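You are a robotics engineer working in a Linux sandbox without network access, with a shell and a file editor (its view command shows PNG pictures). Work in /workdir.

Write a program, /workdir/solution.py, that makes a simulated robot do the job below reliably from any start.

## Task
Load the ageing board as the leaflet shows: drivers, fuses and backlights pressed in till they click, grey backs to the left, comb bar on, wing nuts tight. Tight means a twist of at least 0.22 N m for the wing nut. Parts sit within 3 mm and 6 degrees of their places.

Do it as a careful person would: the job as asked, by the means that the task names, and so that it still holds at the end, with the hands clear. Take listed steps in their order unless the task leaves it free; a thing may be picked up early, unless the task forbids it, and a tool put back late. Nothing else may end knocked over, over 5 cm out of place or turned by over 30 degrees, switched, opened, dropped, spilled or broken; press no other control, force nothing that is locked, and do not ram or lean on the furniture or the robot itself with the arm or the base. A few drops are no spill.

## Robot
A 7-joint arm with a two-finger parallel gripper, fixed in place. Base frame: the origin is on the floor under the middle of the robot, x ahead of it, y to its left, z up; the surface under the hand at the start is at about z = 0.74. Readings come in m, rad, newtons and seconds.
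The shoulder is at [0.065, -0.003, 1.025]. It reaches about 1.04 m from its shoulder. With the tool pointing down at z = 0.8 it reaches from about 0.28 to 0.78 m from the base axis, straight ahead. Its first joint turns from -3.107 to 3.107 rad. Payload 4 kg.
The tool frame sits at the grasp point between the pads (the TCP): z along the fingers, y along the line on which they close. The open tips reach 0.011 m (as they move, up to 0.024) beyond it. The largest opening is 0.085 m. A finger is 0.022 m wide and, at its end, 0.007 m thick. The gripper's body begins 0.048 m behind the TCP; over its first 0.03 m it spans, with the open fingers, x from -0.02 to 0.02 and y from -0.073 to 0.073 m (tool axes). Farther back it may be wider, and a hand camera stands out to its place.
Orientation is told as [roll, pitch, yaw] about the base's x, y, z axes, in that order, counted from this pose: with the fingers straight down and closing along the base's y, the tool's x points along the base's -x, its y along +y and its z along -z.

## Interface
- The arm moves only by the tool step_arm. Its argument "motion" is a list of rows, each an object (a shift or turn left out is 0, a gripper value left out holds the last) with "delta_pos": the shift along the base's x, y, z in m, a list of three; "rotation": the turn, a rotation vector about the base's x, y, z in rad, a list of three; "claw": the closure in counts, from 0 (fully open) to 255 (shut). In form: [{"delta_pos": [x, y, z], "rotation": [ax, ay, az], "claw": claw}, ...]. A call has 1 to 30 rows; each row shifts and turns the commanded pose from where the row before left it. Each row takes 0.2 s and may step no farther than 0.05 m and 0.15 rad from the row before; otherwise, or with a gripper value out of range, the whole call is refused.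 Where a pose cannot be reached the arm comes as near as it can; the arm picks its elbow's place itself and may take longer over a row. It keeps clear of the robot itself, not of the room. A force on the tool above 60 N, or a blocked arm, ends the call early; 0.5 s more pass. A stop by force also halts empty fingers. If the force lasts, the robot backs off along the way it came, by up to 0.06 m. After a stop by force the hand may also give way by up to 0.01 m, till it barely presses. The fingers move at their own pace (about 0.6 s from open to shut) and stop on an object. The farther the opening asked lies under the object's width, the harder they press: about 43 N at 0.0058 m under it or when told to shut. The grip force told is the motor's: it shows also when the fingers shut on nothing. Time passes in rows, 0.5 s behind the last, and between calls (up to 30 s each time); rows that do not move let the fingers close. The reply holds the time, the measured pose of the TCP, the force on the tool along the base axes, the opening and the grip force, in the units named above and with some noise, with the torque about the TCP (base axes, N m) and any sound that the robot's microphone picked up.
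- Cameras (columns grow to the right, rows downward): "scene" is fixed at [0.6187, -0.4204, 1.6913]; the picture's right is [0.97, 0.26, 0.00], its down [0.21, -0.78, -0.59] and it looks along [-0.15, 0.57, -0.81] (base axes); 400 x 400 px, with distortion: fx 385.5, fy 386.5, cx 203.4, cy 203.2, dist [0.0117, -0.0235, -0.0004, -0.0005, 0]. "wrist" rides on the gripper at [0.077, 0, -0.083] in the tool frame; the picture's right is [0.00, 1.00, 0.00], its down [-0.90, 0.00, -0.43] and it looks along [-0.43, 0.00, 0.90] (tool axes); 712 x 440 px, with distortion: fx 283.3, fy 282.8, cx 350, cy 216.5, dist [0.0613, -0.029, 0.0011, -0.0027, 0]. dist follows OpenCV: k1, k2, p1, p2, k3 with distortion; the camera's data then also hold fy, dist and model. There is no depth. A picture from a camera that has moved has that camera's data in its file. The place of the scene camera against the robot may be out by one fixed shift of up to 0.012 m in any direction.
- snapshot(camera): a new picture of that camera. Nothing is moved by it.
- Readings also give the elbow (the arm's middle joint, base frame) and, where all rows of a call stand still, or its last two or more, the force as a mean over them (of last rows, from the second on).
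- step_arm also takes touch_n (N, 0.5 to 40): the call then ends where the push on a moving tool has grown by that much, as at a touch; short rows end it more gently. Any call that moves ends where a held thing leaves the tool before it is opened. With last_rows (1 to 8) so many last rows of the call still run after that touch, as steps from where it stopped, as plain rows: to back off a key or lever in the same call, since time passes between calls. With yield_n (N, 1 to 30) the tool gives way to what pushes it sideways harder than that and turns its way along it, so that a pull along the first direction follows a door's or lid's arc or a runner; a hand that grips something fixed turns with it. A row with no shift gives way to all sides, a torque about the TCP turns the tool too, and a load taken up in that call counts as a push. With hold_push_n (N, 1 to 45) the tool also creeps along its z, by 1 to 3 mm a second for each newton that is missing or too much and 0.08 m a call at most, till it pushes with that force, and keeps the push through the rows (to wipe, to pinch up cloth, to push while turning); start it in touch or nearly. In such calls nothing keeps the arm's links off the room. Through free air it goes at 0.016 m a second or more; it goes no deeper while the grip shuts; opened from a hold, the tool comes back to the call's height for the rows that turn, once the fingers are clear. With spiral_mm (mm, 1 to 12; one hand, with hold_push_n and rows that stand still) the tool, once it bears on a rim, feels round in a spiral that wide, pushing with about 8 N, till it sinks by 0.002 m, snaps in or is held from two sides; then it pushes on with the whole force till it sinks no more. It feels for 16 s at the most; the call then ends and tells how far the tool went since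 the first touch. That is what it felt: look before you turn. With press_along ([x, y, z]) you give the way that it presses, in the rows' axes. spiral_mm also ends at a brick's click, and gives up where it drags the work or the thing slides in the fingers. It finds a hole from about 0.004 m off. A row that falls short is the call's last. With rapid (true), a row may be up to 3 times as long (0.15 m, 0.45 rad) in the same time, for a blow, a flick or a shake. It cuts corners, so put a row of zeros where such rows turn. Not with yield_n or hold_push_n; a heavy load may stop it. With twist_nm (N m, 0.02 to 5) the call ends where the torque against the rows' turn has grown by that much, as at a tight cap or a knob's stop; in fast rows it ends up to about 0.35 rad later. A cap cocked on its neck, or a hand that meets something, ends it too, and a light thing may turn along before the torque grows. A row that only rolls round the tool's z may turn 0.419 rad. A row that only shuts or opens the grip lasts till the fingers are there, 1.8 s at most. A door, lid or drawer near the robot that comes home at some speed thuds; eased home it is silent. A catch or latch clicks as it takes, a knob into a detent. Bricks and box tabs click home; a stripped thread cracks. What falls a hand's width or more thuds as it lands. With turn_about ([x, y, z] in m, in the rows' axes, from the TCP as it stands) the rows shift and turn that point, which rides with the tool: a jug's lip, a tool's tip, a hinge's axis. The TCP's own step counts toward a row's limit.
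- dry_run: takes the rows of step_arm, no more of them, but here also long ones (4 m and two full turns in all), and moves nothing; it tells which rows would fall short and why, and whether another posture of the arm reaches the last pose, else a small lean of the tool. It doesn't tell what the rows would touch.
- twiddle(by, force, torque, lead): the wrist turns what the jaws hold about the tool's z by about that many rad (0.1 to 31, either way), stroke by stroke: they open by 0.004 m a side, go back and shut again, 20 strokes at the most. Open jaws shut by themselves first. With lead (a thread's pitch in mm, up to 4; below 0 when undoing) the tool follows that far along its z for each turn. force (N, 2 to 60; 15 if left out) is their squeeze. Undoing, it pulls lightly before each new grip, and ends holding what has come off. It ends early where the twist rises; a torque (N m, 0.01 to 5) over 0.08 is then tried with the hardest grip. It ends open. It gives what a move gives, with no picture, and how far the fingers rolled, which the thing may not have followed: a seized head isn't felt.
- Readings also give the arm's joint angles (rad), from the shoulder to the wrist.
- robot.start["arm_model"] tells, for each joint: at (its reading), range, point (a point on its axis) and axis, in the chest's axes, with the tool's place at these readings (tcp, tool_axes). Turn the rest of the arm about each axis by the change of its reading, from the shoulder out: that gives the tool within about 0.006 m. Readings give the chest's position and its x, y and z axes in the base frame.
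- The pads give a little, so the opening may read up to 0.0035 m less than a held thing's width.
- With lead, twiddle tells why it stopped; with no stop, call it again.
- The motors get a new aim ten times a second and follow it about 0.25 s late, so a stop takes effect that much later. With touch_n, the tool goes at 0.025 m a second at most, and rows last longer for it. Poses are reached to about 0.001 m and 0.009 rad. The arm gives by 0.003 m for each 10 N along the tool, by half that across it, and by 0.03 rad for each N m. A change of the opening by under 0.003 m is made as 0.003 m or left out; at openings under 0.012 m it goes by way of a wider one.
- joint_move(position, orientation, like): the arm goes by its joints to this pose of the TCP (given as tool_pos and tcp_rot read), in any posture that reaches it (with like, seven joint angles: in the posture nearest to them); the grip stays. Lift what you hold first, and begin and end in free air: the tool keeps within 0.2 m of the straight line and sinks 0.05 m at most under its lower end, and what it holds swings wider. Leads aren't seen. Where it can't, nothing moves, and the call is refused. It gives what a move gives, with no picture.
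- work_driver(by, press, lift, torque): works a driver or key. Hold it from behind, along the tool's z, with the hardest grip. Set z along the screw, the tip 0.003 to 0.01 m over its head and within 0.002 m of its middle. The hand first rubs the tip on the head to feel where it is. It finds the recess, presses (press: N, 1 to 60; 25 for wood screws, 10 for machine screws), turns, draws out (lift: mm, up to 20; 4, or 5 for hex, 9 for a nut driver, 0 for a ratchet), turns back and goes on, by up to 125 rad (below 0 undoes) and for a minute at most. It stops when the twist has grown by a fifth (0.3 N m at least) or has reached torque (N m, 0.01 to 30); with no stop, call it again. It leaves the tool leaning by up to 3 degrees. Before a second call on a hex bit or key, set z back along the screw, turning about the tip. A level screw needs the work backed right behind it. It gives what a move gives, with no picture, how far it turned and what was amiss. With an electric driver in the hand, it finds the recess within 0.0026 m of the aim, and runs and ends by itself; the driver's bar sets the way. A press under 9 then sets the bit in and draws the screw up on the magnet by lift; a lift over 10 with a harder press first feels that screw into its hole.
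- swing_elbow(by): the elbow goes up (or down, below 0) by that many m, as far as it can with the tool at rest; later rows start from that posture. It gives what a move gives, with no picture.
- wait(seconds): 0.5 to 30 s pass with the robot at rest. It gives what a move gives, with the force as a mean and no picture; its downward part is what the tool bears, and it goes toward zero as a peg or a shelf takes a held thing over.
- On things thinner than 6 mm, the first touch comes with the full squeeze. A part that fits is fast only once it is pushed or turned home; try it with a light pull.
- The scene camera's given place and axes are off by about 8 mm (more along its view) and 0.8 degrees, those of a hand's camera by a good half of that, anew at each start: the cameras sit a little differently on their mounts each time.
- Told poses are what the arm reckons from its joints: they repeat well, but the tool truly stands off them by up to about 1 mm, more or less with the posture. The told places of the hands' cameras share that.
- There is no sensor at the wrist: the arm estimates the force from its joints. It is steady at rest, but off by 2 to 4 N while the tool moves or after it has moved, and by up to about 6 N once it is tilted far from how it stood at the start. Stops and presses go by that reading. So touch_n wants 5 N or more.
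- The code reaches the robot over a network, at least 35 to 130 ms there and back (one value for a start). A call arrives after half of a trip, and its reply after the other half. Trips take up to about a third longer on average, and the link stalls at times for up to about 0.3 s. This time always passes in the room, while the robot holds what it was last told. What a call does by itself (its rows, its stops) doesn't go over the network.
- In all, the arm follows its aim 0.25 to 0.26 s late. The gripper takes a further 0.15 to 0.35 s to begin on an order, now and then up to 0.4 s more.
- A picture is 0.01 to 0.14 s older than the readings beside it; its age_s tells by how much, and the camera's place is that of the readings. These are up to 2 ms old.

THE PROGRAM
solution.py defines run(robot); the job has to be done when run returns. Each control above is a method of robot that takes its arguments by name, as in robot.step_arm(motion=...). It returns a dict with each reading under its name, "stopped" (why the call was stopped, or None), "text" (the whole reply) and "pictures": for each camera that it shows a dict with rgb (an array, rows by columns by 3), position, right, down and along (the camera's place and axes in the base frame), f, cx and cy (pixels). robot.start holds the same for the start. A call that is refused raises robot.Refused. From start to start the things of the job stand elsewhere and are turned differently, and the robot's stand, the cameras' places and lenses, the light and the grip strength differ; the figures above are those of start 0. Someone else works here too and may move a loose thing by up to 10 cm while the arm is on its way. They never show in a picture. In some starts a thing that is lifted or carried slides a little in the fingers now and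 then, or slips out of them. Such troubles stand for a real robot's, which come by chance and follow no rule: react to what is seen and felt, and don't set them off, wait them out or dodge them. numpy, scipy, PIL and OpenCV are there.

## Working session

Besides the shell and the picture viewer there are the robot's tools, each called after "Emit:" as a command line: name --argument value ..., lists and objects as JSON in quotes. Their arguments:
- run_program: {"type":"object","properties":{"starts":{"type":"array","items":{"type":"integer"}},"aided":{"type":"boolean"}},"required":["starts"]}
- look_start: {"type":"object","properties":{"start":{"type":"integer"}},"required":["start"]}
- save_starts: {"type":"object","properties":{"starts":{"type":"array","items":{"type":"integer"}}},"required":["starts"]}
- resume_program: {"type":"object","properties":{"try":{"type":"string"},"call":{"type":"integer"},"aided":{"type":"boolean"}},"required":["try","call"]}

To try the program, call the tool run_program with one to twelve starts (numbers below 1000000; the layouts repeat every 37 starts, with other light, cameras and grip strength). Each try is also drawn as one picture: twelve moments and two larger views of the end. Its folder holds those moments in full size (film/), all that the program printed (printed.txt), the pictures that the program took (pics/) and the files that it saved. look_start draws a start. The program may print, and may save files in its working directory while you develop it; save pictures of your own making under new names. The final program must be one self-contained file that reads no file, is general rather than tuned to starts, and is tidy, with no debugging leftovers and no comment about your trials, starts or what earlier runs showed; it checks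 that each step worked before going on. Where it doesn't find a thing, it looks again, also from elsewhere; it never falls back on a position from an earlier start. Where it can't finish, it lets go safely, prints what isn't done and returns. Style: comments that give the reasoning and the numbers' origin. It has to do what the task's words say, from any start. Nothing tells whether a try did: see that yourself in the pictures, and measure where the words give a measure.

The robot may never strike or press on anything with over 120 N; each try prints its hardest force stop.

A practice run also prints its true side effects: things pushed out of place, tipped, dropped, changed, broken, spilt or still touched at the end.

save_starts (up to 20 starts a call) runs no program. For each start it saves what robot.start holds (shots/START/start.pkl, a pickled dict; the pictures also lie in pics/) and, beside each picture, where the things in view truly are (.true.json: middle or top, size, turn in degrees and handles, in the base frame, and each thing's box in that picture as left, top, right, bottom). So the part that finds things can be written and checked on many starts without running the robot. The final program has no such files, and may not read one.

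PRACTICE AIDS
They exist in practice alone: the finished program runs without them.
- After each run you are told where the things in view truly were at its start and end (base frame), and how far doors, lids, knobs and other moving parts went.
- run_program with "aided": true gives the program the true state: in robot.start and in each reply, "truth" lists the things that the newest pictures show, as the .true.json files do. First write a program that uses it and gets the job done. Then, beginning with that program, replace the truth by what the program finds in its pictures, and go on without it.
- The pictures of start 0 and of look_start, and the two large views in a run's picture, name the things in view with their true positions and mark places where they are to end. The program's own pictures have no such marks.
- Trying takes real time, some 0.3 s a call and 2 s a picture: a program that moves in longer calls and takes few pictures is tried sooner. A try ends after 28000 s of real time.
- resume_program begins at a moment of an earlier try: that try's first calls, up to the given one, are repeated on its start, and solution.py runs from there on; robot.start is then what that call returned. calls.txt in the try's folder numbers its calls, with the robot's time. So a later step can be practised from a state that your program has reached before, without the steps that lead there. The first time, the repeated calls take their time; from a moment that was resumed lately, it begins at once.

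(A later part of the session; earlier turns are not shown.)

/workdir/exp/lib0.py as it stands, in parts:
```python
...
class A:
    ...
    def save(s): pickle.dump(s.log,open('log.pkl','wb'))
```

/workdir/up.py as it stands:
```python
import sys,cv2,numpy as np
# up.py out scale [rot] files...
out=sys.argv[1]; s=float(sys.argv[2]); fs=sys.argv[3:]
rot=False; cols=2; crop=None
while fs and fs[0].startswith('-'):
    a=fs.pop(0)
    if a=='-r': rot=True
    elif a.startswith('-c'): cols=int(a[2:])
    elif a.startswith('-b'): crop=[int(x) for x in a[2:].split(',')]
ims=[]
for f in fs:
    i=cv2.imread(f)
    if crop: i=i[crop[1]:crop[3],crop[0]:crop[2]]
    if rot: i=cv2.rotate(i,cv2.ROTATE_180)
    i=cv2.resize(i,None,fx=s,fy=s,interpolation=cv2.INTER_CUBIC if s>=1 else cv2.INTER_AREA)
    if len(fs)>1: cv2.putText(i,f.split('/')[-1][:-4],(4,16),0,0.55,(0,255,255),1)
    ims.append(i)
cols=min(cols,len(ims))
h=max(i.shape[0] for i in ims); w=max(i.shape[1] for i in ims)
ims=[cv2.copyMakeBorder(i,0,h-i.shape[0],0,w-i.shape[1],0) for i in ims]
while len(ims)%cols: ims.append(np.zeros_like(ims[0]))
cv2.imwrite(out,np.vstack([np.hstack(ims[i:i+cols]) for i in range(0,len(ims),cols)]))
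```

Emit:
run_program --starts '[6]'

```text
start 6: the program ran to its end; ended at 95 s after 74 calls; force stops 0; side effects: none; picture: runs/005_start6/film.png
truly, at the start (base frame, m): blue comb bar middle [0.344, -0.072, 0.747], turned -74.0 degrees; silver spacer tube middle [0.552, -0.365, 0.785], turned -90.0 degrees; silver spacer tube middle [0.552, -0.445, 0.785], turned -90.0 degrees; white plug-in backlight middle [0.47, 0.221, 0.786], turned -90.0 degrees; white plug-in backlight middle [0.545, 0.284, 0.786], turned -90.0 degrees; white plug-in backlight middle [0.395, 0.154, 0.786], turned -90.0 degrees; green plug-in backlight middle [0.395, 0.284, 0.786], turned -90.0 degrees; green plug-in backlight middle [0.545, 0.154, 0.786], turned -90.0 degrees; green plug-in backlight middle [0.47, 0.286, 0.786], turned -90.0 degrees; orange plug-in backlight middle [0.545, 0.219, 0.786], turned -90.0 degrees; orange plug-in backlight middle [0.47, 0.154, 0.786], turned -90.0 degrees; orange plug-in backlight middle [0.395, 0.219, 0.786], turned -90.0 degrees; green driver block middle [0.506, -0.323, 0.751], turned -161.0 degrees; orange driver block middle [0.609, -0.234, 0.747], turned -172.0 degrees; white driver block middle [0.287, -0.398, 0.747], turned 8.0 degrees; purple fuse middle [0.445, -0.35, 0.757], turned -90.0 degrees
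truly, at the end (base frame, m): blue comb bar middle [0.344, -0.072, 0.747], turned -74.0 degrees; silver spacer tube middle [0.552, -0.365, 0.785], turned -90.0 degrees; silver spacer tube middle [0.552, -0.445, 0.785], turned -90.0 degrees; white plug-in backlight middle [0.47, 0.221, 0.786], turned -90.0 degrees; white plug-in backlight middle [0.545, 0.284, 0.786], turned -90.0 degrees; white plug-in backlight middle [0.395, 0.154, 0.786], turned -90.0 degrees; green plug-in backlight middle [0.395, 0.284, 0.786], turned -90.0 degrees; green plug-in backlight middle [0.545, 0.154, 0.786], turned -90.0 degrees; green plug-in backlight middle [0.47, 0.286, 0.786], turned -90.0 degrees; orange plug-in backlight middle [0.545, 0.219, 0.786], turned -90.0 degrees; orange plug-in backlight middle [0.47, 0.154, 0.786], turned -90.0 degrees; orange plug-in backlight middle [0.395, 0.219, 0.786], turned -90.0 degrees; green driver block middle [0.506, -0.323, 0.751], turned -161.0 degrees; orange driver block middle [0.609, -0.234, 0.747], turned -172.0 degrees; white driver block middle [0.287, -0.398, 0.747], turned 8.0 degrees; wing nut middle [0.385, -0.311, 0.749], turned 77.0 degrees
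 -0.4023, 0.8982] err [-1.   0.1  1.2] [ 1.  3. -0.] F [-1.8, -1.5, 0.2] T [0.24, -0.29, -0.04] w 0.0853 0.0 q [-0.82, 0.709, -0.016, 1.314, 0.012, 1.124, 2.025] None
go 67.0 [0.4428, -0.4073, 0.8983] err [-0.9  0.3  1.3] [-1. -3.  0.] F [-1.5, -2.1, -1.3] T [0.44, -0.22, -0.01] w 0.0853 0.1 q [-0.508, 0.757, 0.586, 1.319, -0.424, 1.187, -0.096] None
go 68.8 [0.4693, -0.3824, 0.8579] err [-0.7  0.6  0.9] [ 2. -0. -6.] F [0.3, -1.8, -1.1] T [0.33, 0.06, 0.01] w 0.0853 0.1 q [-0.401, 0.831, 0.668, 1.365, -0.532, 1.127, -0.436] None
go 72.3 [0.392, -0.2001, 0.9691] err [-1.  -0.1  2.1] [-2.  0. -0.] F [-0.2, -1.7, -1.0] T [0.37, -0.04, -0.01] w 0.0853 0.1 q [-0.276, 0.272, 0.342, 1.813, -0.101, 1.072, 0.654] None
go 75.5 [0.4579, 0.2199, 0.9269] err [-0.7 -0.1  2. ] [ 2.  4. -3.] F [-1.3, -2.5, -0.3] T [0.56, -0.21, 0.15] w 0.0853 0.0 q [0.644, 0.375, 0.108, 1.824, 0.066, 0.801, -0.593] None
go 78.7 [0.4692, 0.2194, 0.9069] err [-0.1 -0.1  2. ] [-2. -2. -2.] F [0.1, -2.3, 0.7] T [0.4, 0.06, 0.05] w 0.0853 0.0 q [0.131, 0.485, -0.375, 1.765, 0.045, 0.819, 0.908] None
go 83.5 [0.4496, 0.1926, 0.9063] err [ 0.3 -0.6  1.4] [-1.  1. -2.] F [-0.9, -1.1, 0.4] T [0.12, -0.06, 0.0] w 0.0853 0.0 q [0.881, 0.475, 0.431, 1.778, -0.023, 0.923, -1.529] None
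go 86.5 [0.3392, 0.0001, 0.9269] err [0.6 0.1 2. ] [-2.  2. -2.] F [-0.7, -2.0, 0.0] T [0.37, -0.14, 0.0] w 0.0853 0.0 q [0.421, -0.024, 0.419, 2.34, 0.017, 0.649, -0.016] None
go 87.8 [0.3393, 0.0001, 0.9268] err [0.7 0.1 1.9] [-2.  2. -2.] F [-0.8, -1.8, 0.0] T [0.36, -0.16, 0.0] w 0.0653 0.1 q [0.421, -0.023, 0.419, 2.34, 0.019, 0.649, -0.016] None
go 89.2 [0.3393, 0.0001, 0.9268] err [0.7 0.1 1.9] [-2.  2. -2.] F [-0.7, -2.0, 0.0] T [0.39, -0.14, 0.0] w 0.0452 0.1 q [0.421, -0.023, 0.419, 2.34, 0.019, 0.649, -0.016] None
go 90.7 [0.3393, 0.0001, 0.9268] err [0.7 0.1 1.9] [-2.  2. -2.] F [-0.8, -2.0, -0.1] T [0.39, -0.17, 0.0] w 0.0252 0.2 q [0.421, -0.023, 0.419, 2.34, 0.019, 0.649, -0.016] None
go 92.1 [0.3393, 0.0001, 0.9268] err [0.7 0.1 1.9] [-2.  2. -2.] F [-0.6, -1.9, 0.0] T [0.37, -0.13, 0.0] w 0.0133 0.1 q [0.421, -0.023, 0.419, 2.34, 0.019, 0.649, -0.016] None
go 93.3 [0.3393, 0.0001, 0.9268] err [0.7 0.1 1.9] [-2.  2. -2.] F [-0.7, -1.9, -0.1] T [0.37, -0.14, 0.0] w 0.0044 0.0 q [0.421, -0.023, 0.419, 2.34, 0.019, 0.649, -0.016] None
go 94.5 [0.3393, 0.0001, 0.9268] err [0.7 0.1 1.9] [-2.  2. -2.] F [-0.7, -2.0, 0.1] T [0.39, -0.14, 0.0] w 0.0 35.8 q [0.421, -0.023, 0.419, 2.34, 0.019, 0.649, -0.016] None
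```

```bash
cd /workdir && ls runs/005_start6; cut -c1-200 runs/005_start6/printed.txt | head -32
```

```text
calls.txt
film
film.png
log.pkl
pics
printed.txt
solution.py
jm 8.4 [0.4496, -0.0995, 1.0] err [-0.4  0.5  0. ] [-2. -0.  4.] F [0.4, -2.1, 0.9] T [0.38, -0.05, -0.02] w 0.0853 0.0 q [-0.086, 0.267, 0.215, 1.702, -0.059, 1.178, 0.318] None
wait 9.6 [0.4497, -0.0996, 1.0] err [-0.3  0.4  0. ] [-2. -0.  2.] F [0.5, -2.1, 0.9] T [0.37, -0.04, -0.02] w 0.0853 0.1 q [-0.086, 0.269, 0.215, 1.702, -0.059, 1.178, 0.318] None
wait 11.2 [0.4497, -0.0996, 1.0] err [-0.3  0.4  0. ] [-2. -0.  2.] F [0.5, -2.2, 0.9] T [0.39, -0.05, -0.02] w 0.0853 0.1 q [-0.086, 0.269, 0.215, 1.702, -0.059, 1.178, 0.318] None
go 12.3 [0.4396, -0.1002, 0.9301] err [-0.4 -0.2  0.1] [-2.  2.  2.] F [0.1, -1.8, 1.4] T [0.22, 0.08, 0.08] w 0.0853 0.0 q [-0.103, 0.332, 0.204, 1.866, -0.079, 0.953, 0.344] None
wait 13.4 [0.4397, -0.1001, 0.9305] err [-0.3 -0.1  0.5] [-2. -0.  2.] F [0.1, -2.0, 1.0] T [0.25, 0.08, 0.08] w 0.0853 0.1 q [-0.103, 0.33, 0.204, 1.866, -0.079, 0.953, 0.344] None
go 14.2 [0.4397, -0.1001, 0.9304] err [-0.3 -0.1  0.4] [-2. -0.  2.] F [0.1, -1.9, 1.1] T [0.24, 0.09, 0.08] w 0.0853 0.0 q [-0.101, 0.33, 0.204, 1.866, -0.079, 0.953, 0.344] None
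go 15.1 [0.4397, -0.1001, 0.9304] err [-0.6 -0.1  0.4] [-2. -0.  2.] F [0.3, -2.0, 1.0] T [0.26, 0.11, 0.08] w 0.0853 0.1 q [-0.103, 0.33, 0.204, 1.866, -0.079, 0.953, 0.344] None
go 15.9 [0.441, -0.1003, 0.9303] err [ 0.4 -0.3  0.3] [-2. -0.  2.] F [0.2, -1.8, 1.2] T [0.19, 0.12, 0.02] w 0.0853 0.0 q [-0.103, 0.333, 0.204, 1.862, -0.079, 0.955, 0.344] None
go 16.7 [0.4409, -0.1002, 0.9303] err [ 0.  -0.2  0.3] [-2. -0.  2.] F [0.3, -2.0, 1.2] T [0.21, 0.12, 0.02] w 0.0853 0.0 q [-0.103, 0.333, 0.204, 1.862, -0.079, 0.955, 0.344] None
go 17.6 [0.4409, -0.1002, 0.9303] err [-0.3 -0.2  0.3] [-2. -0.  2.] F [0.3, -1.8, 1.3] T [0.19, 0.13, 0.02] w 0.0853 0.1 q [-0.103, 0.333, 0.204, 1.862, -0.079, 0.955, 0.344] None
dict_keys(['stopped', 'text', 'taken', 'pictures']) taken
go 19.6 [0.456, -0.1004, 0.8556] err [-0.  -0.4 -0.1] [ 3. -2. -5.] F [-0.2, -0.2, -1.7] T [0.19, -0.13, -0.04] w 0.0853 0.0 q [-0.374, 0.363, -0.044, 2.255, -0.482, 0.216, 0.787] None
go 21.2 [0.4466, -0.1708, 0.8301] err [-0.5 -0.8  0.2] [ 3. -3. -3.] F [-1.0, -0.3, -1.1] T [0.11, -0.16, -0.07] w 0.0853 0.1 q [-0.52, 0.471, -0.007, 2.14, -0.41, 0.325, 0.887] None
go 23.2 [0.4467, -0.0298, 0.8298] err [-0.4  0.2 -0.1] [ 1. -3. -3.] F [-0.2, -2.3, -1.3] T [0.3, -0.12, 0.11] w 0.0853 0.1 q [0.002, 0.41, 0.134, 2.278, -0.415, 0.211, 0.508] None
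go 26.2 [0.4531, -0.1023, 0.9174] err [-0.6  0.1  0.4] [2. 6. 2.] F [-1.2, -1.7, 0.1] T [0.35, -0.19, -0.06] w 0.0853 0.0 q [-0.302, 0.382, -0.059, 1.833, 0.026, 0.932, 1.456] None
go 29.0 [0.4896, -0.0788, 0.9176] err [0.1 0.2 0.6] [ 2. -2. -1.] F [-1.9, -1.4, -0.9] T [0.4, -0.29, 0.04] w 0.0853 0.1 q [-0.391, 0.457, -0.293, 1.733, 0.152, 0.97, 2.309] None
go 33.5 [0.4028, -0.0988, 0.938] err [-0.2  1.2  1. ] [-0. -4. -0.] F [-0.6, -0.7, -0.7] T [0.16, -0.05, -0.12] w 0.0853 0.0 q [-0.127, 0.243, 0.194, 1.963, -0.059, 0.937, 0.351] None
go 36.5 [0.4531, -0.096, 0.9175] err [-0.6  1.6  0.5] [ 1.  0. -2.] F [-0.8, -1.4, 1.9] T [0.26, -0.14, 0.09] w 0.0853 0.1 q [0.098, 0.391, 0.461, 1.854, -0.213, 0.946, -0.764] None
go 39.3 [0.4891, -0.1199, 0.9178] err [-0.4  1.1  0.8] [ 2. -1. -4.] F [-1.3, -1.1, -1.4] T [0.23, -0.22, -0.12] w 0.0853 0.1 q [0.202, 0.517, 0.71, 1.73, -0.386, 1.038, -1.632] None
go 43.9 [0.4023, -0.0994, 0.9385] err [-0.7  0.6  1.5] [-2. -4. -2.] F [0.2, -1.2, 0.9] T [0.25, -0.07, -0.01] w 0.0853 0.1 q [-0.115, 0.241, 0.208, 1.963, -0.059, 0.939, 0.349] None
go 45.7 [0.4619, -0.0993, 0.818] err [-1.1  0.7  1. ] [-2. -2. -4.] F [-0.7, -0.3, 1.1] T [0.11, -0.05, -0.07] w 0.0853 0.1 q [-0.133, 0.567, 0.159, 1.941, -0.14, 0.641, 0.375] None
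go 47.0 [0.4227, -0.0994, 0.8035] err [-0.3  0.6  1.5] [-3. -4. -4.] F [-0.2, -0.3, 0.5] T [0.18, -0.12, 0.0] w 0.0853 0.0 q [-0.164, 0.543, 0.143, 2.079, -0.145, 0.525, 0.41] None
go 49.0 [0.4423, -0.0989, 0.9381] err [-0.7  1.1  1.1] [-2. -4. -4.] F [-0.5, -0.8, -0.9] T [0.14, -0.13, -0.01] w 0.0853 0.0 q [-0.11, 0.321, 0.188, 1.848, -0.07, 0.974, 0.325] None
go 51.6 [0.4573, -0.3998, 0.9058] err [-1.3  0.2  0.9] [-5.  2. -1.] F [-2.2, -1.1, -0.2] T [0.19, -0.37, 0.05] w 0.0853 0.0 q [-0.744, 0.641, 0.199, 1.44, -0.302, 0.979, 1.054] None
go 53.4 [0.4071, -0.3997, 0.806] err [-1.5  0.3  1.1] [ 2. -1. -0.] F [0.9, -1.7, -0.3] T [0.37, 0.15, 0.0] w 0.0853 0.1 q [-0.862, 0.728, 0.126, 1.66, -0.363, 0.689, 1.225] None
go 55.2 [0.3672, -0.4795, 0.7662] err [-1.4  0.5  1.3] [ 2. -1. -0.] F [0.5, -0.1, 0.1] T [0.07, 0.07, -0.07] w 0.0853 0.0 q [-1.03, 0.873, 0.101, 1.496, -0.356, 0.728, 1.353] None
go 57.2 [0.3572, -0.3096, 0.7664] err [-1.4  0.4  1.5] [ 2. -1. -0.] F [-1.7, -1.1, 0.4] T [0.27, -0.3, -0.06] w 0.0853 0.1 q [-0.892, 0.665, 0.024, 2.037, -0.445, 0.365, 1.321] None
go 59.2 [0.3419, -0.3598, 0.8987] err [-1.1  0.2  1.7] [-0.  2.  0.] F [-1.1, -0.6, 0.2] T [0.21, -0.27, -0.07] w 0.0853 0.0 q [-0.709, 0.51, 0.295, 1.705, -0.173, 0.953, 1.066] None
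go 62.2 [0.4427, -0.4023, 0.8982] err [-1.   0.1  1.2] [ 1.  3. -0.] F [-1.8, -1.5, 0.2] T [0.24, -0.29, -0.04] w 0.0853 0.0 q [-0.82, 0.709, -0.016, 1.314, 0.012, 1.124, 2.025] None
go 67.0 [0.4428, -0.4073, 0.8983] err [-0.9  0.3  1.3] [-1. -3.  0.] F [-1.5, -2.1, -1.3] T [0.44, -0.22, -0.01] w 0.0853 0.1 q [-0.508, 0.757, 0.586, 1.319, -0.424, 1.187, -0.096] None
go 68.8 [0.4693, -0.3824, 0.8579] err [-0.7  0.6  0.9] [ 2. -0. -6.] F [0.3, -1.8, -1.1] T [0.33, 0.06, 0.01] w 0.0853 0.1 q [-0.401, 0.831, 0.668, 1.365, -0.532, 1.127, -0.436] None
go 72.3 [0.392, -0.2001, 0.9691] err [-1.  -0.1  2.1] [-2.  0. -0.] F [-0.2, -1.7, -1.0] T [0.37, -0.04, -0.01] w 0.0853 0.1 q [-0.276, 0.272, 0.342, 1.813, -0.101, 1.072, 0.654] None
```

```bash
cd /workdir && cat > dump.py <<'EOF'
import sys,pickle,cv2,os
run=sys.argv[1]; L=pickle.load(open(run+'/log.pkl','rb')); os.makedirs(run+'/l',exist_ok=True)
for i,(tag,p,r,t) in enumerate(L):
    cv2.imwrite(f'{run}/l/{i:03d}.png',p['rgb'][:,:,::-1])
print([(i,l[0]) for i,l in enumerate(L)])
EOF
python3 dump.py runs/005_start6; P=runs/005_start6/l; python3 up.py v/a.png 0.7 -c4 $P/00[0-9].png $P/01[0-9].png $P/02[0-6].png $P/032.png; python3 up.py v/b.png 2.6 -b0,60,712,400 $P/011.png; python3 -c "
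import pickle
L=pickle.load(open('runs/005_start6/log.pkl','rb'))
print({k:v for k,v in L[0][1].items() if k!='rgb'})"
```

```text
[(0, 'b'), (1, 'b'), (2, 'b'), (3, 'b'), (4, 'b'), (5, 'b'), (6, 'b'), (7, 'b'), (8, 'b'), (9, 'b'), (10, 'b'), (11, 'b'), (12, 'b'), (13, 'p'), (14, 'p'), (15, 'p'), (16, 'p'), (17, 'p'), (18, 'p'), (19, 'p'), (20, 'p'), (21, 'b'), (22, 'r'), (23, 'r'), (24, 'r'), (25, 'bar'), (26, 'claw60'), (27, 'claw120'), (28, 'claw180'), (29, 'claw215'), (30, 'claw240'), (31, 'claw255'), (32, 's')]
{'position': array([ 0.5174, -0.0998,  1.0127]), 'right': array([ 0.0036, -1.    ,  0.0025]), 'down': array([-0.9028, -0.0022,  0.4302]), 'along': array([-0.4302, -0.0038, -0.9028]), 'f': 283.3, 'cx': 350.0, 'cy': 216.5, 'fy': 282.8, 'dist': array([ 0.0613, -0.029 ,  0.0011, -0.0027,  0.    ]), 'model': 'radial', 'age_s': 0.095}
```

View /workdir/v/a.png

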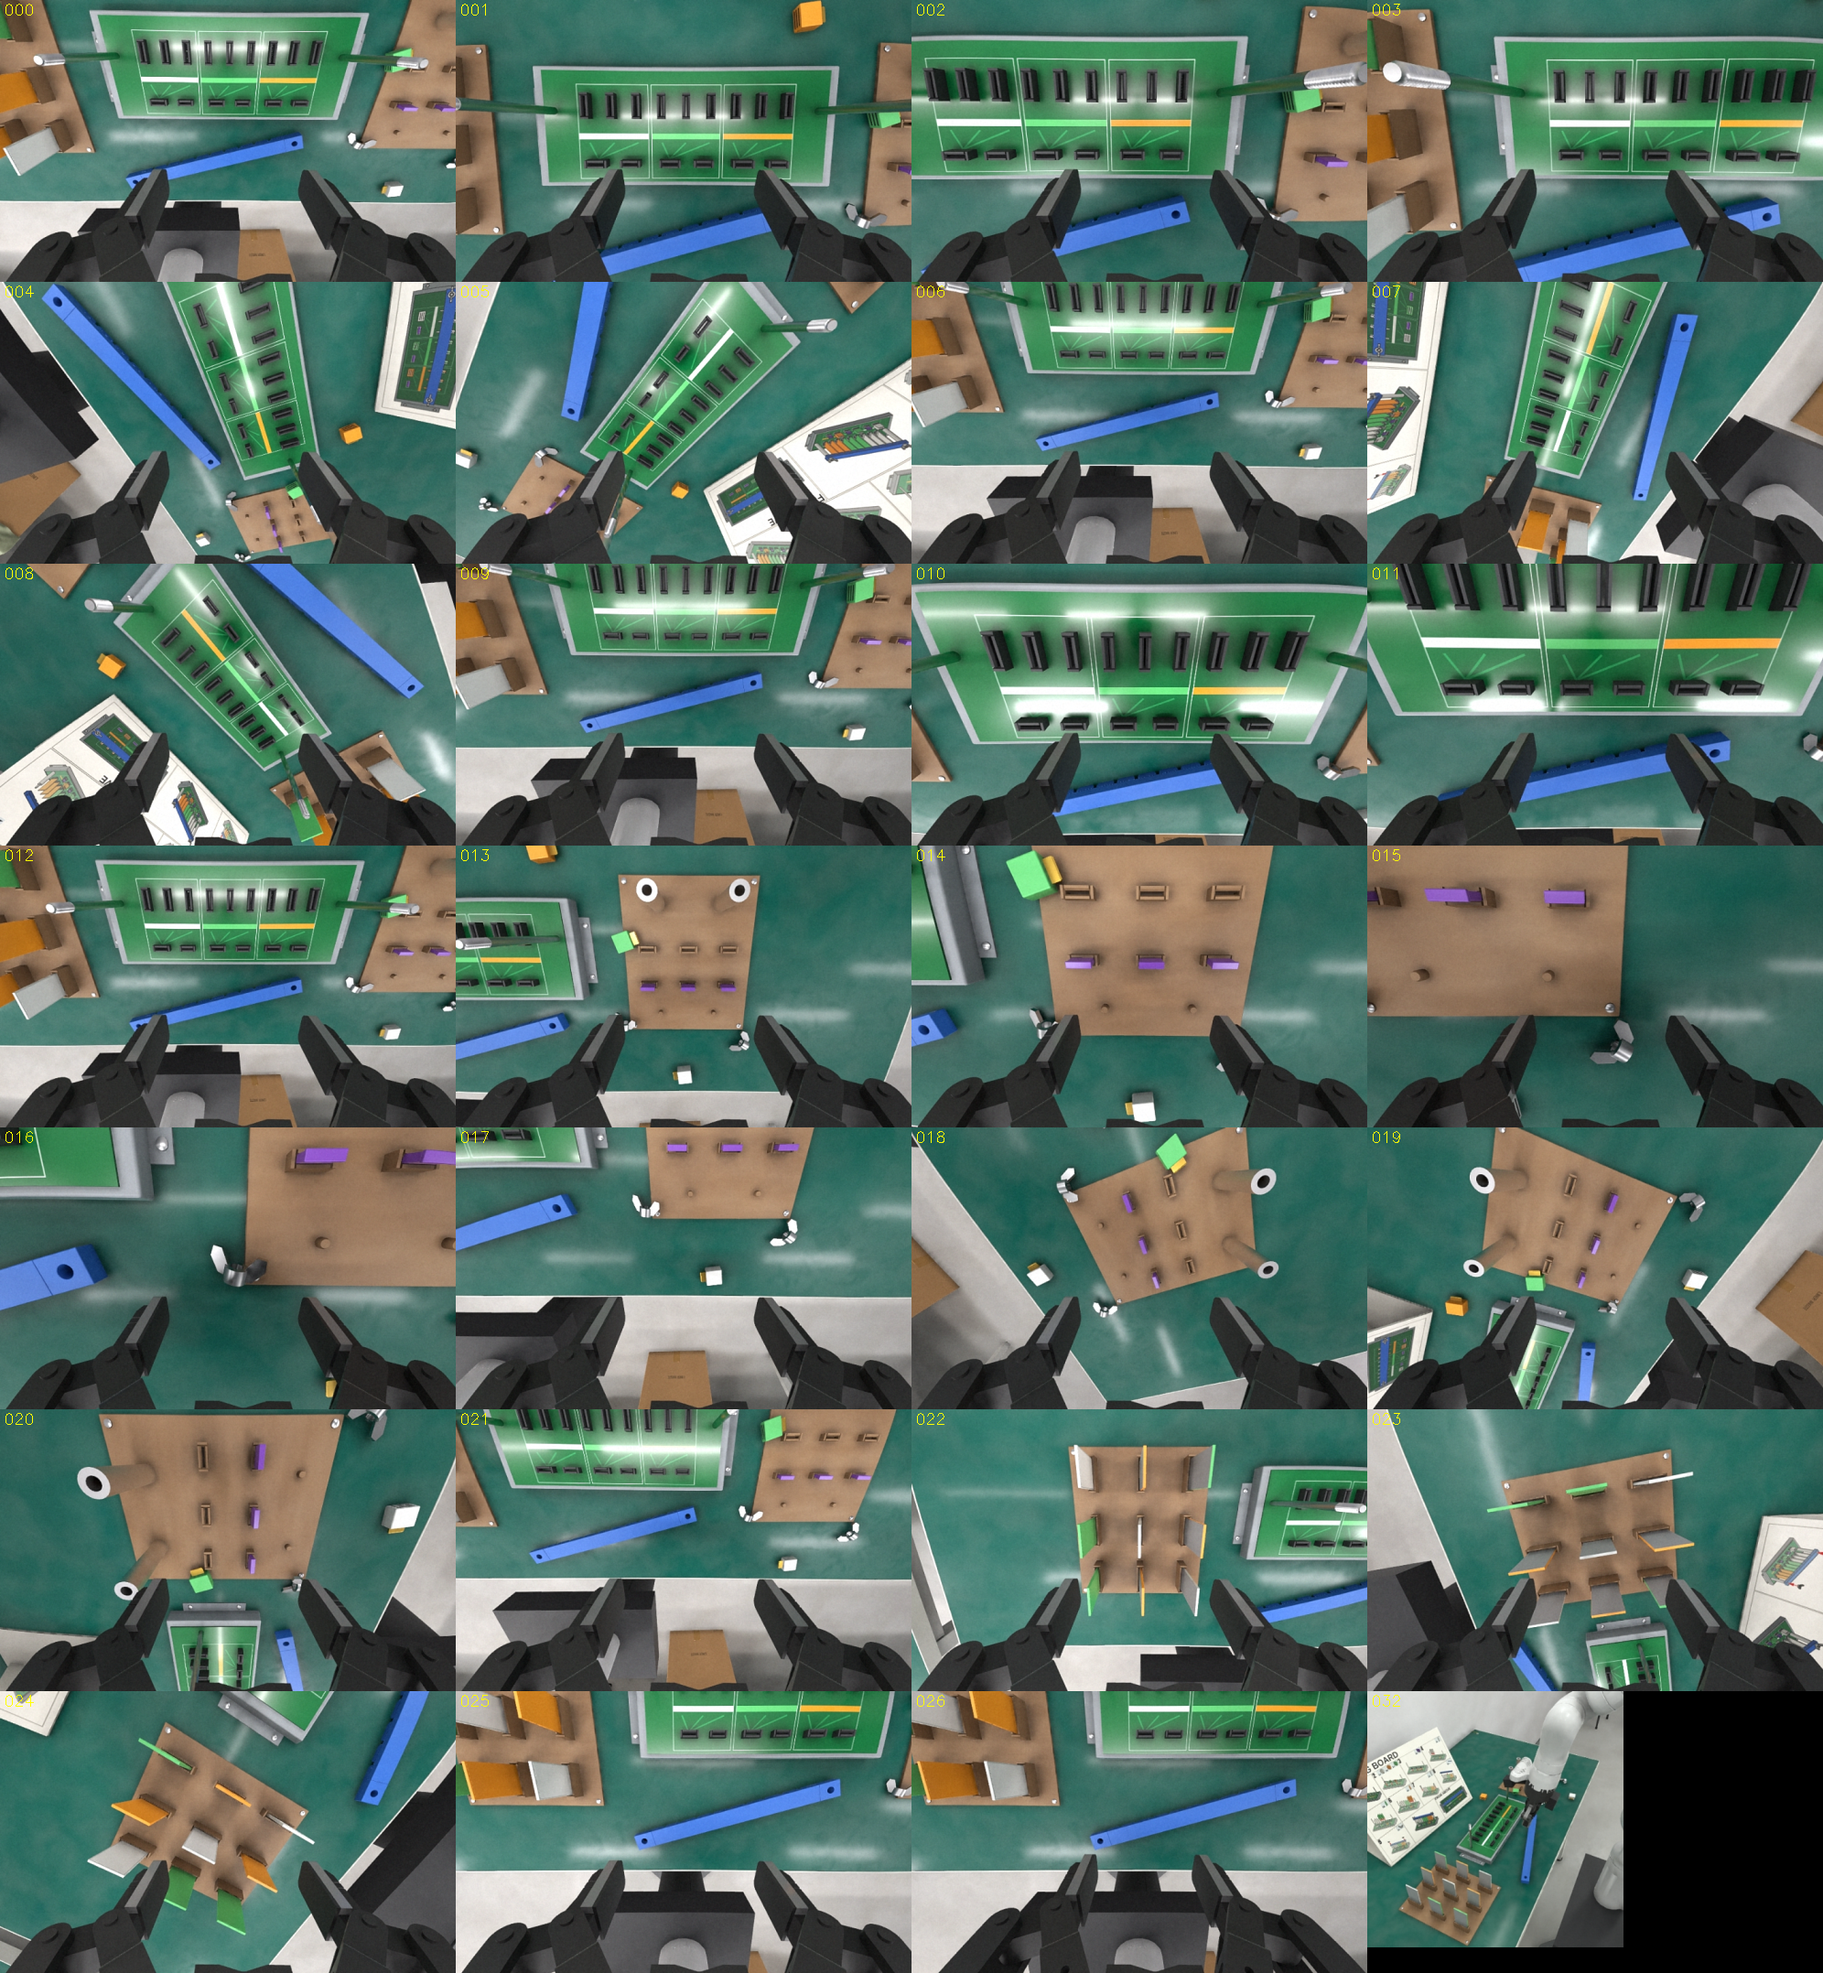

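View /workdir/v/b.png

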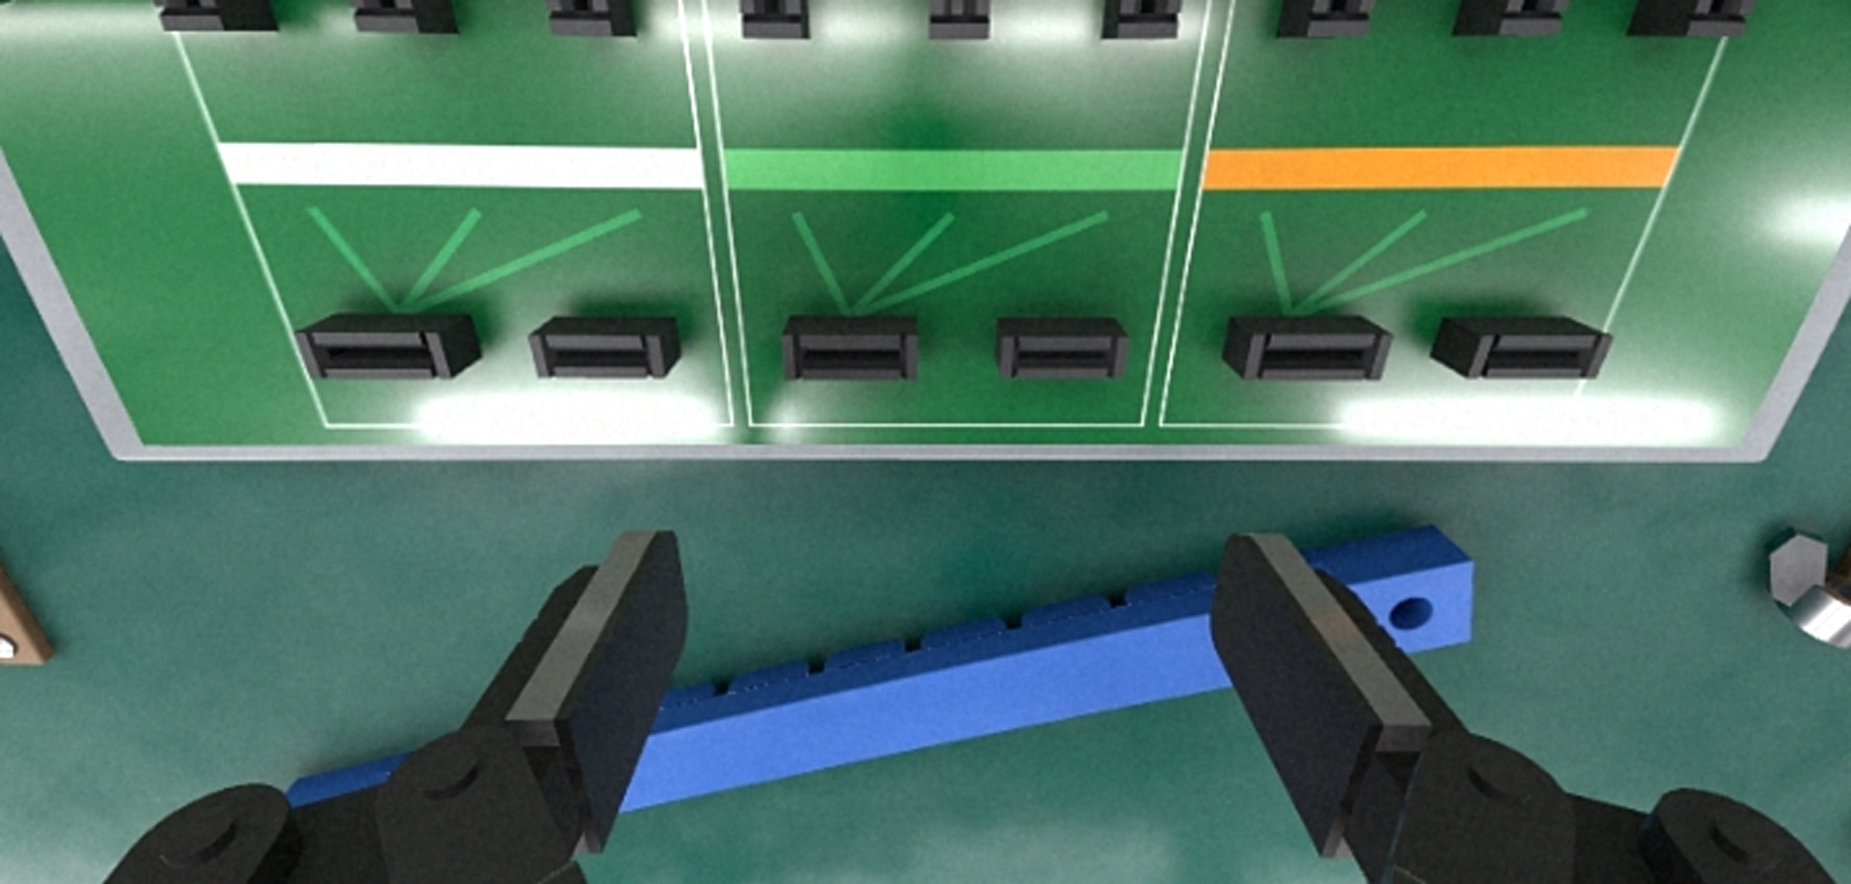

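```bash
cd /workdir && cat > exp/ba.py <<'EOF'
import pickle,cv2,numpy as np,sys
from scipy.spatial.transform import Rotation as Rot
from scipy.optimize import least_squares
L=pickle.load(open(sys.argv[1]+'/log.pkl','rb'))
ids=[i for i,l in enumerate(L) if l[0] in('b','p','r','bar')]
def cam(p): return p['position'],np.column_stack([p['right'],p['down'],p['along']])
p0=L[0][1]; K=np.array([[p0['f'],0,p0['cx']],[0,p0['fy'],p0['cy']],[0,0,1]]); D=p0['dist']
sift=cv2.SIFT_create(contrastThreshold=0.015)
F={}
for i in ids:
    g=cv2.cvtColor(L[i][1]['rgb'],cv2.COLOR_RGB2GRAY); g2=cv2.resize(g,None,fx=1,fy=1)
    m=np.full(g.shape,255,np.uint8); m[260:,:260]=0; m[260:,450:]=0; m[415:]=0
    k,d=sift.detectAndCompute(g,m); pt=np.array([x.pt for x in k])-0.25
    F[i]=(cv2.undistortPoints(pt[:,None],K,D)[:,0],d)
def corr(i,x):
    c,R=cam(L[i][1]); return c+R@x[:3],R@Rot.from_rotvec(x[3:6]).as_matrix()
def epi(i,j,a,b,x):
    c1,R1=corr(i,x); c2,R2=corr(j,x)
    r1=np.c_[a,np.ones(len(a))]@R1.T; r2=np.c_[b,np.ones(len(b))]@R2.T
    t=c2-c1; n1=np.cross(t,r1); n2=np.cross(t,r2)
    e=(n1*r2).sum(1); l2=n1@R2; l1=n2@R1
    return 283*e/np.sqrt((l1[:,:2]**2).sum(1)+(l2[:,:2]**2).sum(1))
M=[]
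bf=cv2.BFMatcher()
for i in ids:
  for j in ids:
    if j<=i or np.linalg.norm(L[i][1]['position']-L[j][1]['position'])<0.03: continue
    mm=[m for m,n in bf.knnMatch(F[i][1],F[j][1],k=2) if m.distance<0.7*n.distance]
    if len(mm)<5: continue
    a=F[i][0][[m.queryIdx for m in mm]]; b=F[j][0][[m.trainIdx for m in mm]]
    ok=np.abs(epi(i,j,a,b,np.zeros(6)))<12
    if ok.sum()>=5: M.append((i,j,a[ok],b[ok]))
print(len(M),sum(len(m[2]) for m in M))
x=np.zeros(6)
for s in (3,1,0.4):
    r=least_squares(lambda x:np.concatenate([epi(*m,x) for m in M]),x,loss='cauchy',f_scale=s,x_scale=1e-3); x=r.x
    print(np.round(x*1e3,2),np.median(np.abs(r.fun)))
np.save(sys.argv[1]+'/mount.npy',x)
EOF
python3 exp/ba.py runs/005_start6
cat > exp/rect.py <<'EOF'
import pickle,cv2,numpy as np,sys
from scipy.spatial.transform import Rotation as Rot
class V:
    def __init__(s,p,x):
        R=np.column_stack([p['right'],p['down'],p['along']]); s.c=p['position']+R@x[:3]; s.R=R@Rot.from_rotvec(x[3:6]).as_matrix()
        s.K=np.array([[p['f'],0,p['cx']],[0,p['fy'],p['cy']],[0,0,1]]); s.D=p['dist']; s.im=p['rgb']
    def proj(s,P):
        q=(np.asarray(P,float)-s.c)@s.R; a=q[...,0]/q[...,2]; b=q[...,1]/q[...,2]; r=a*a+b*b; k1,k2,p1,p2,k3=s.D; g=1+k1*r+k2*r*r
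        return np.stack([s.K[0,0]*(a*g+2*p1*a*b+p2*(r+2*a*a))+s.K[0,2],s.K[1,1]*(b*g+p1*(r+2*b*b)+2*p2*a*b)+s.K[1,2]],-1)
    def ray(s,px):
        u=cv2.undistortPoints(np.array(px,float).reshape(-1,1,2),s.K,s.D)[0,0]; d=s.R@np.r_[u,1]; return d/np.linalg.norm(d)
    def rect(s,o,e1,e2,r1,r2,res,grid=0.01):
        a=np.arange(r1[0],r1[1],res); b=np.arange(r2[1],r2[0],-res)
        P=np.array(o)+a[None,:,None]*np.array(e1)+b[:,None,None]*np.array(e2); q=s.proj(P).astype('f4')
        im=cv2.remap(s.im[:,:,::-1].copy(),q[...,0],q[...,1],cv2.INTER_CUBIC)
        if grid:
          for t in np.arange(np.ceil(r1[0]/grid),r1[1]/grid):
            x=int(round((t*grid-r1[0])/res)); im[::6,min(x,im.shape[1]-1)]=(0,0,255); cv2.putText(im,'%d'%round(t*grid*1e3),(x+1,10),0,0.35,(0,255,255))
          for t in np.arange(np.ceil(r2[0]/grid),r2[1]/grid):
            y=int(round((r2[1]-t*grid)/res)); im[min(y,im.shape[0]-1),::6]=(0,0,255); cv2.putText(im,'%d'%round(t*grid*1e3),(0,y-1),0,0.35,(0,255,255))
        return im
def tri(obs):
    A=np.zeros((3,3));b=np.zeros(3)
    for v,px in obs:
        d=v.ray(px); M=np.eye(3)-np.outer(d,d); A+=M; b+=M@v.c
    P=np.linalg.solve(A,b); return P,[np.round(v.proj(P)-px,1) for v,px in obs]
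def load(run,x=None):
    L=pickle.load(open(run+'/log.pkl','rb')); x=np.load(run+'/mount.npy') if x is None else x
    return [V(l[1],x) for l in L]
def best_z(Vs,ids,o,r1,r2,zs,e1=(0,-1,0),e2=(1,0,0)):
    out=[]
    for z in zs:
        ims=[Vs[i].rect([o[0],o[1],z],e1,e2,r1,r2,0.0003,0).astype('f4') for i in ids]
        ims=[cv2.GaussianBlur(i,(0,0),2)-cv2.GaussianBlur(i,(0,0),8) for i in ims]; ims=[i/np.sqrt((i**2).mean()) for i in ims]
        out.append(np.var(ims,axis=0).mean())
    return zs[int(np.argmin(out))],min(out)
EOF
cat > /tmp/t.py <<'EOF'
import sys; sys.path.insert(0,'exp')
from rect import *
Vs=load('runs/005_start6')
z,_=best_z(Vs,[0,1,2,3,10,12],(0.47,-0.1),(-0.1,0.1),(-0.02,0.005),np.arange(0.75,0.78,0.00025)); print(z,_)
cv2.imwrite('v/a.png',Vs[1].rect([0.47,-0.1,z],(0,-1,0),(1,0,0),(-0.19,0.19),(-0.08,0.08),0.0002))
EOF
python3 /tmp/t.py
```

```text
190 3093
[-3.32  0.65 -0.28 -6.22 -9.34 -4.76] 1.053878132219757
[-5.32  0.6  -0.49 -7.24 -3.7  -4.18] 0.8713452471891429
[-5.64  0.64 -0.64 -7.51 -2.85 -4.04] 0.8766690415622095
0.7612499999999988 0.2583559
```

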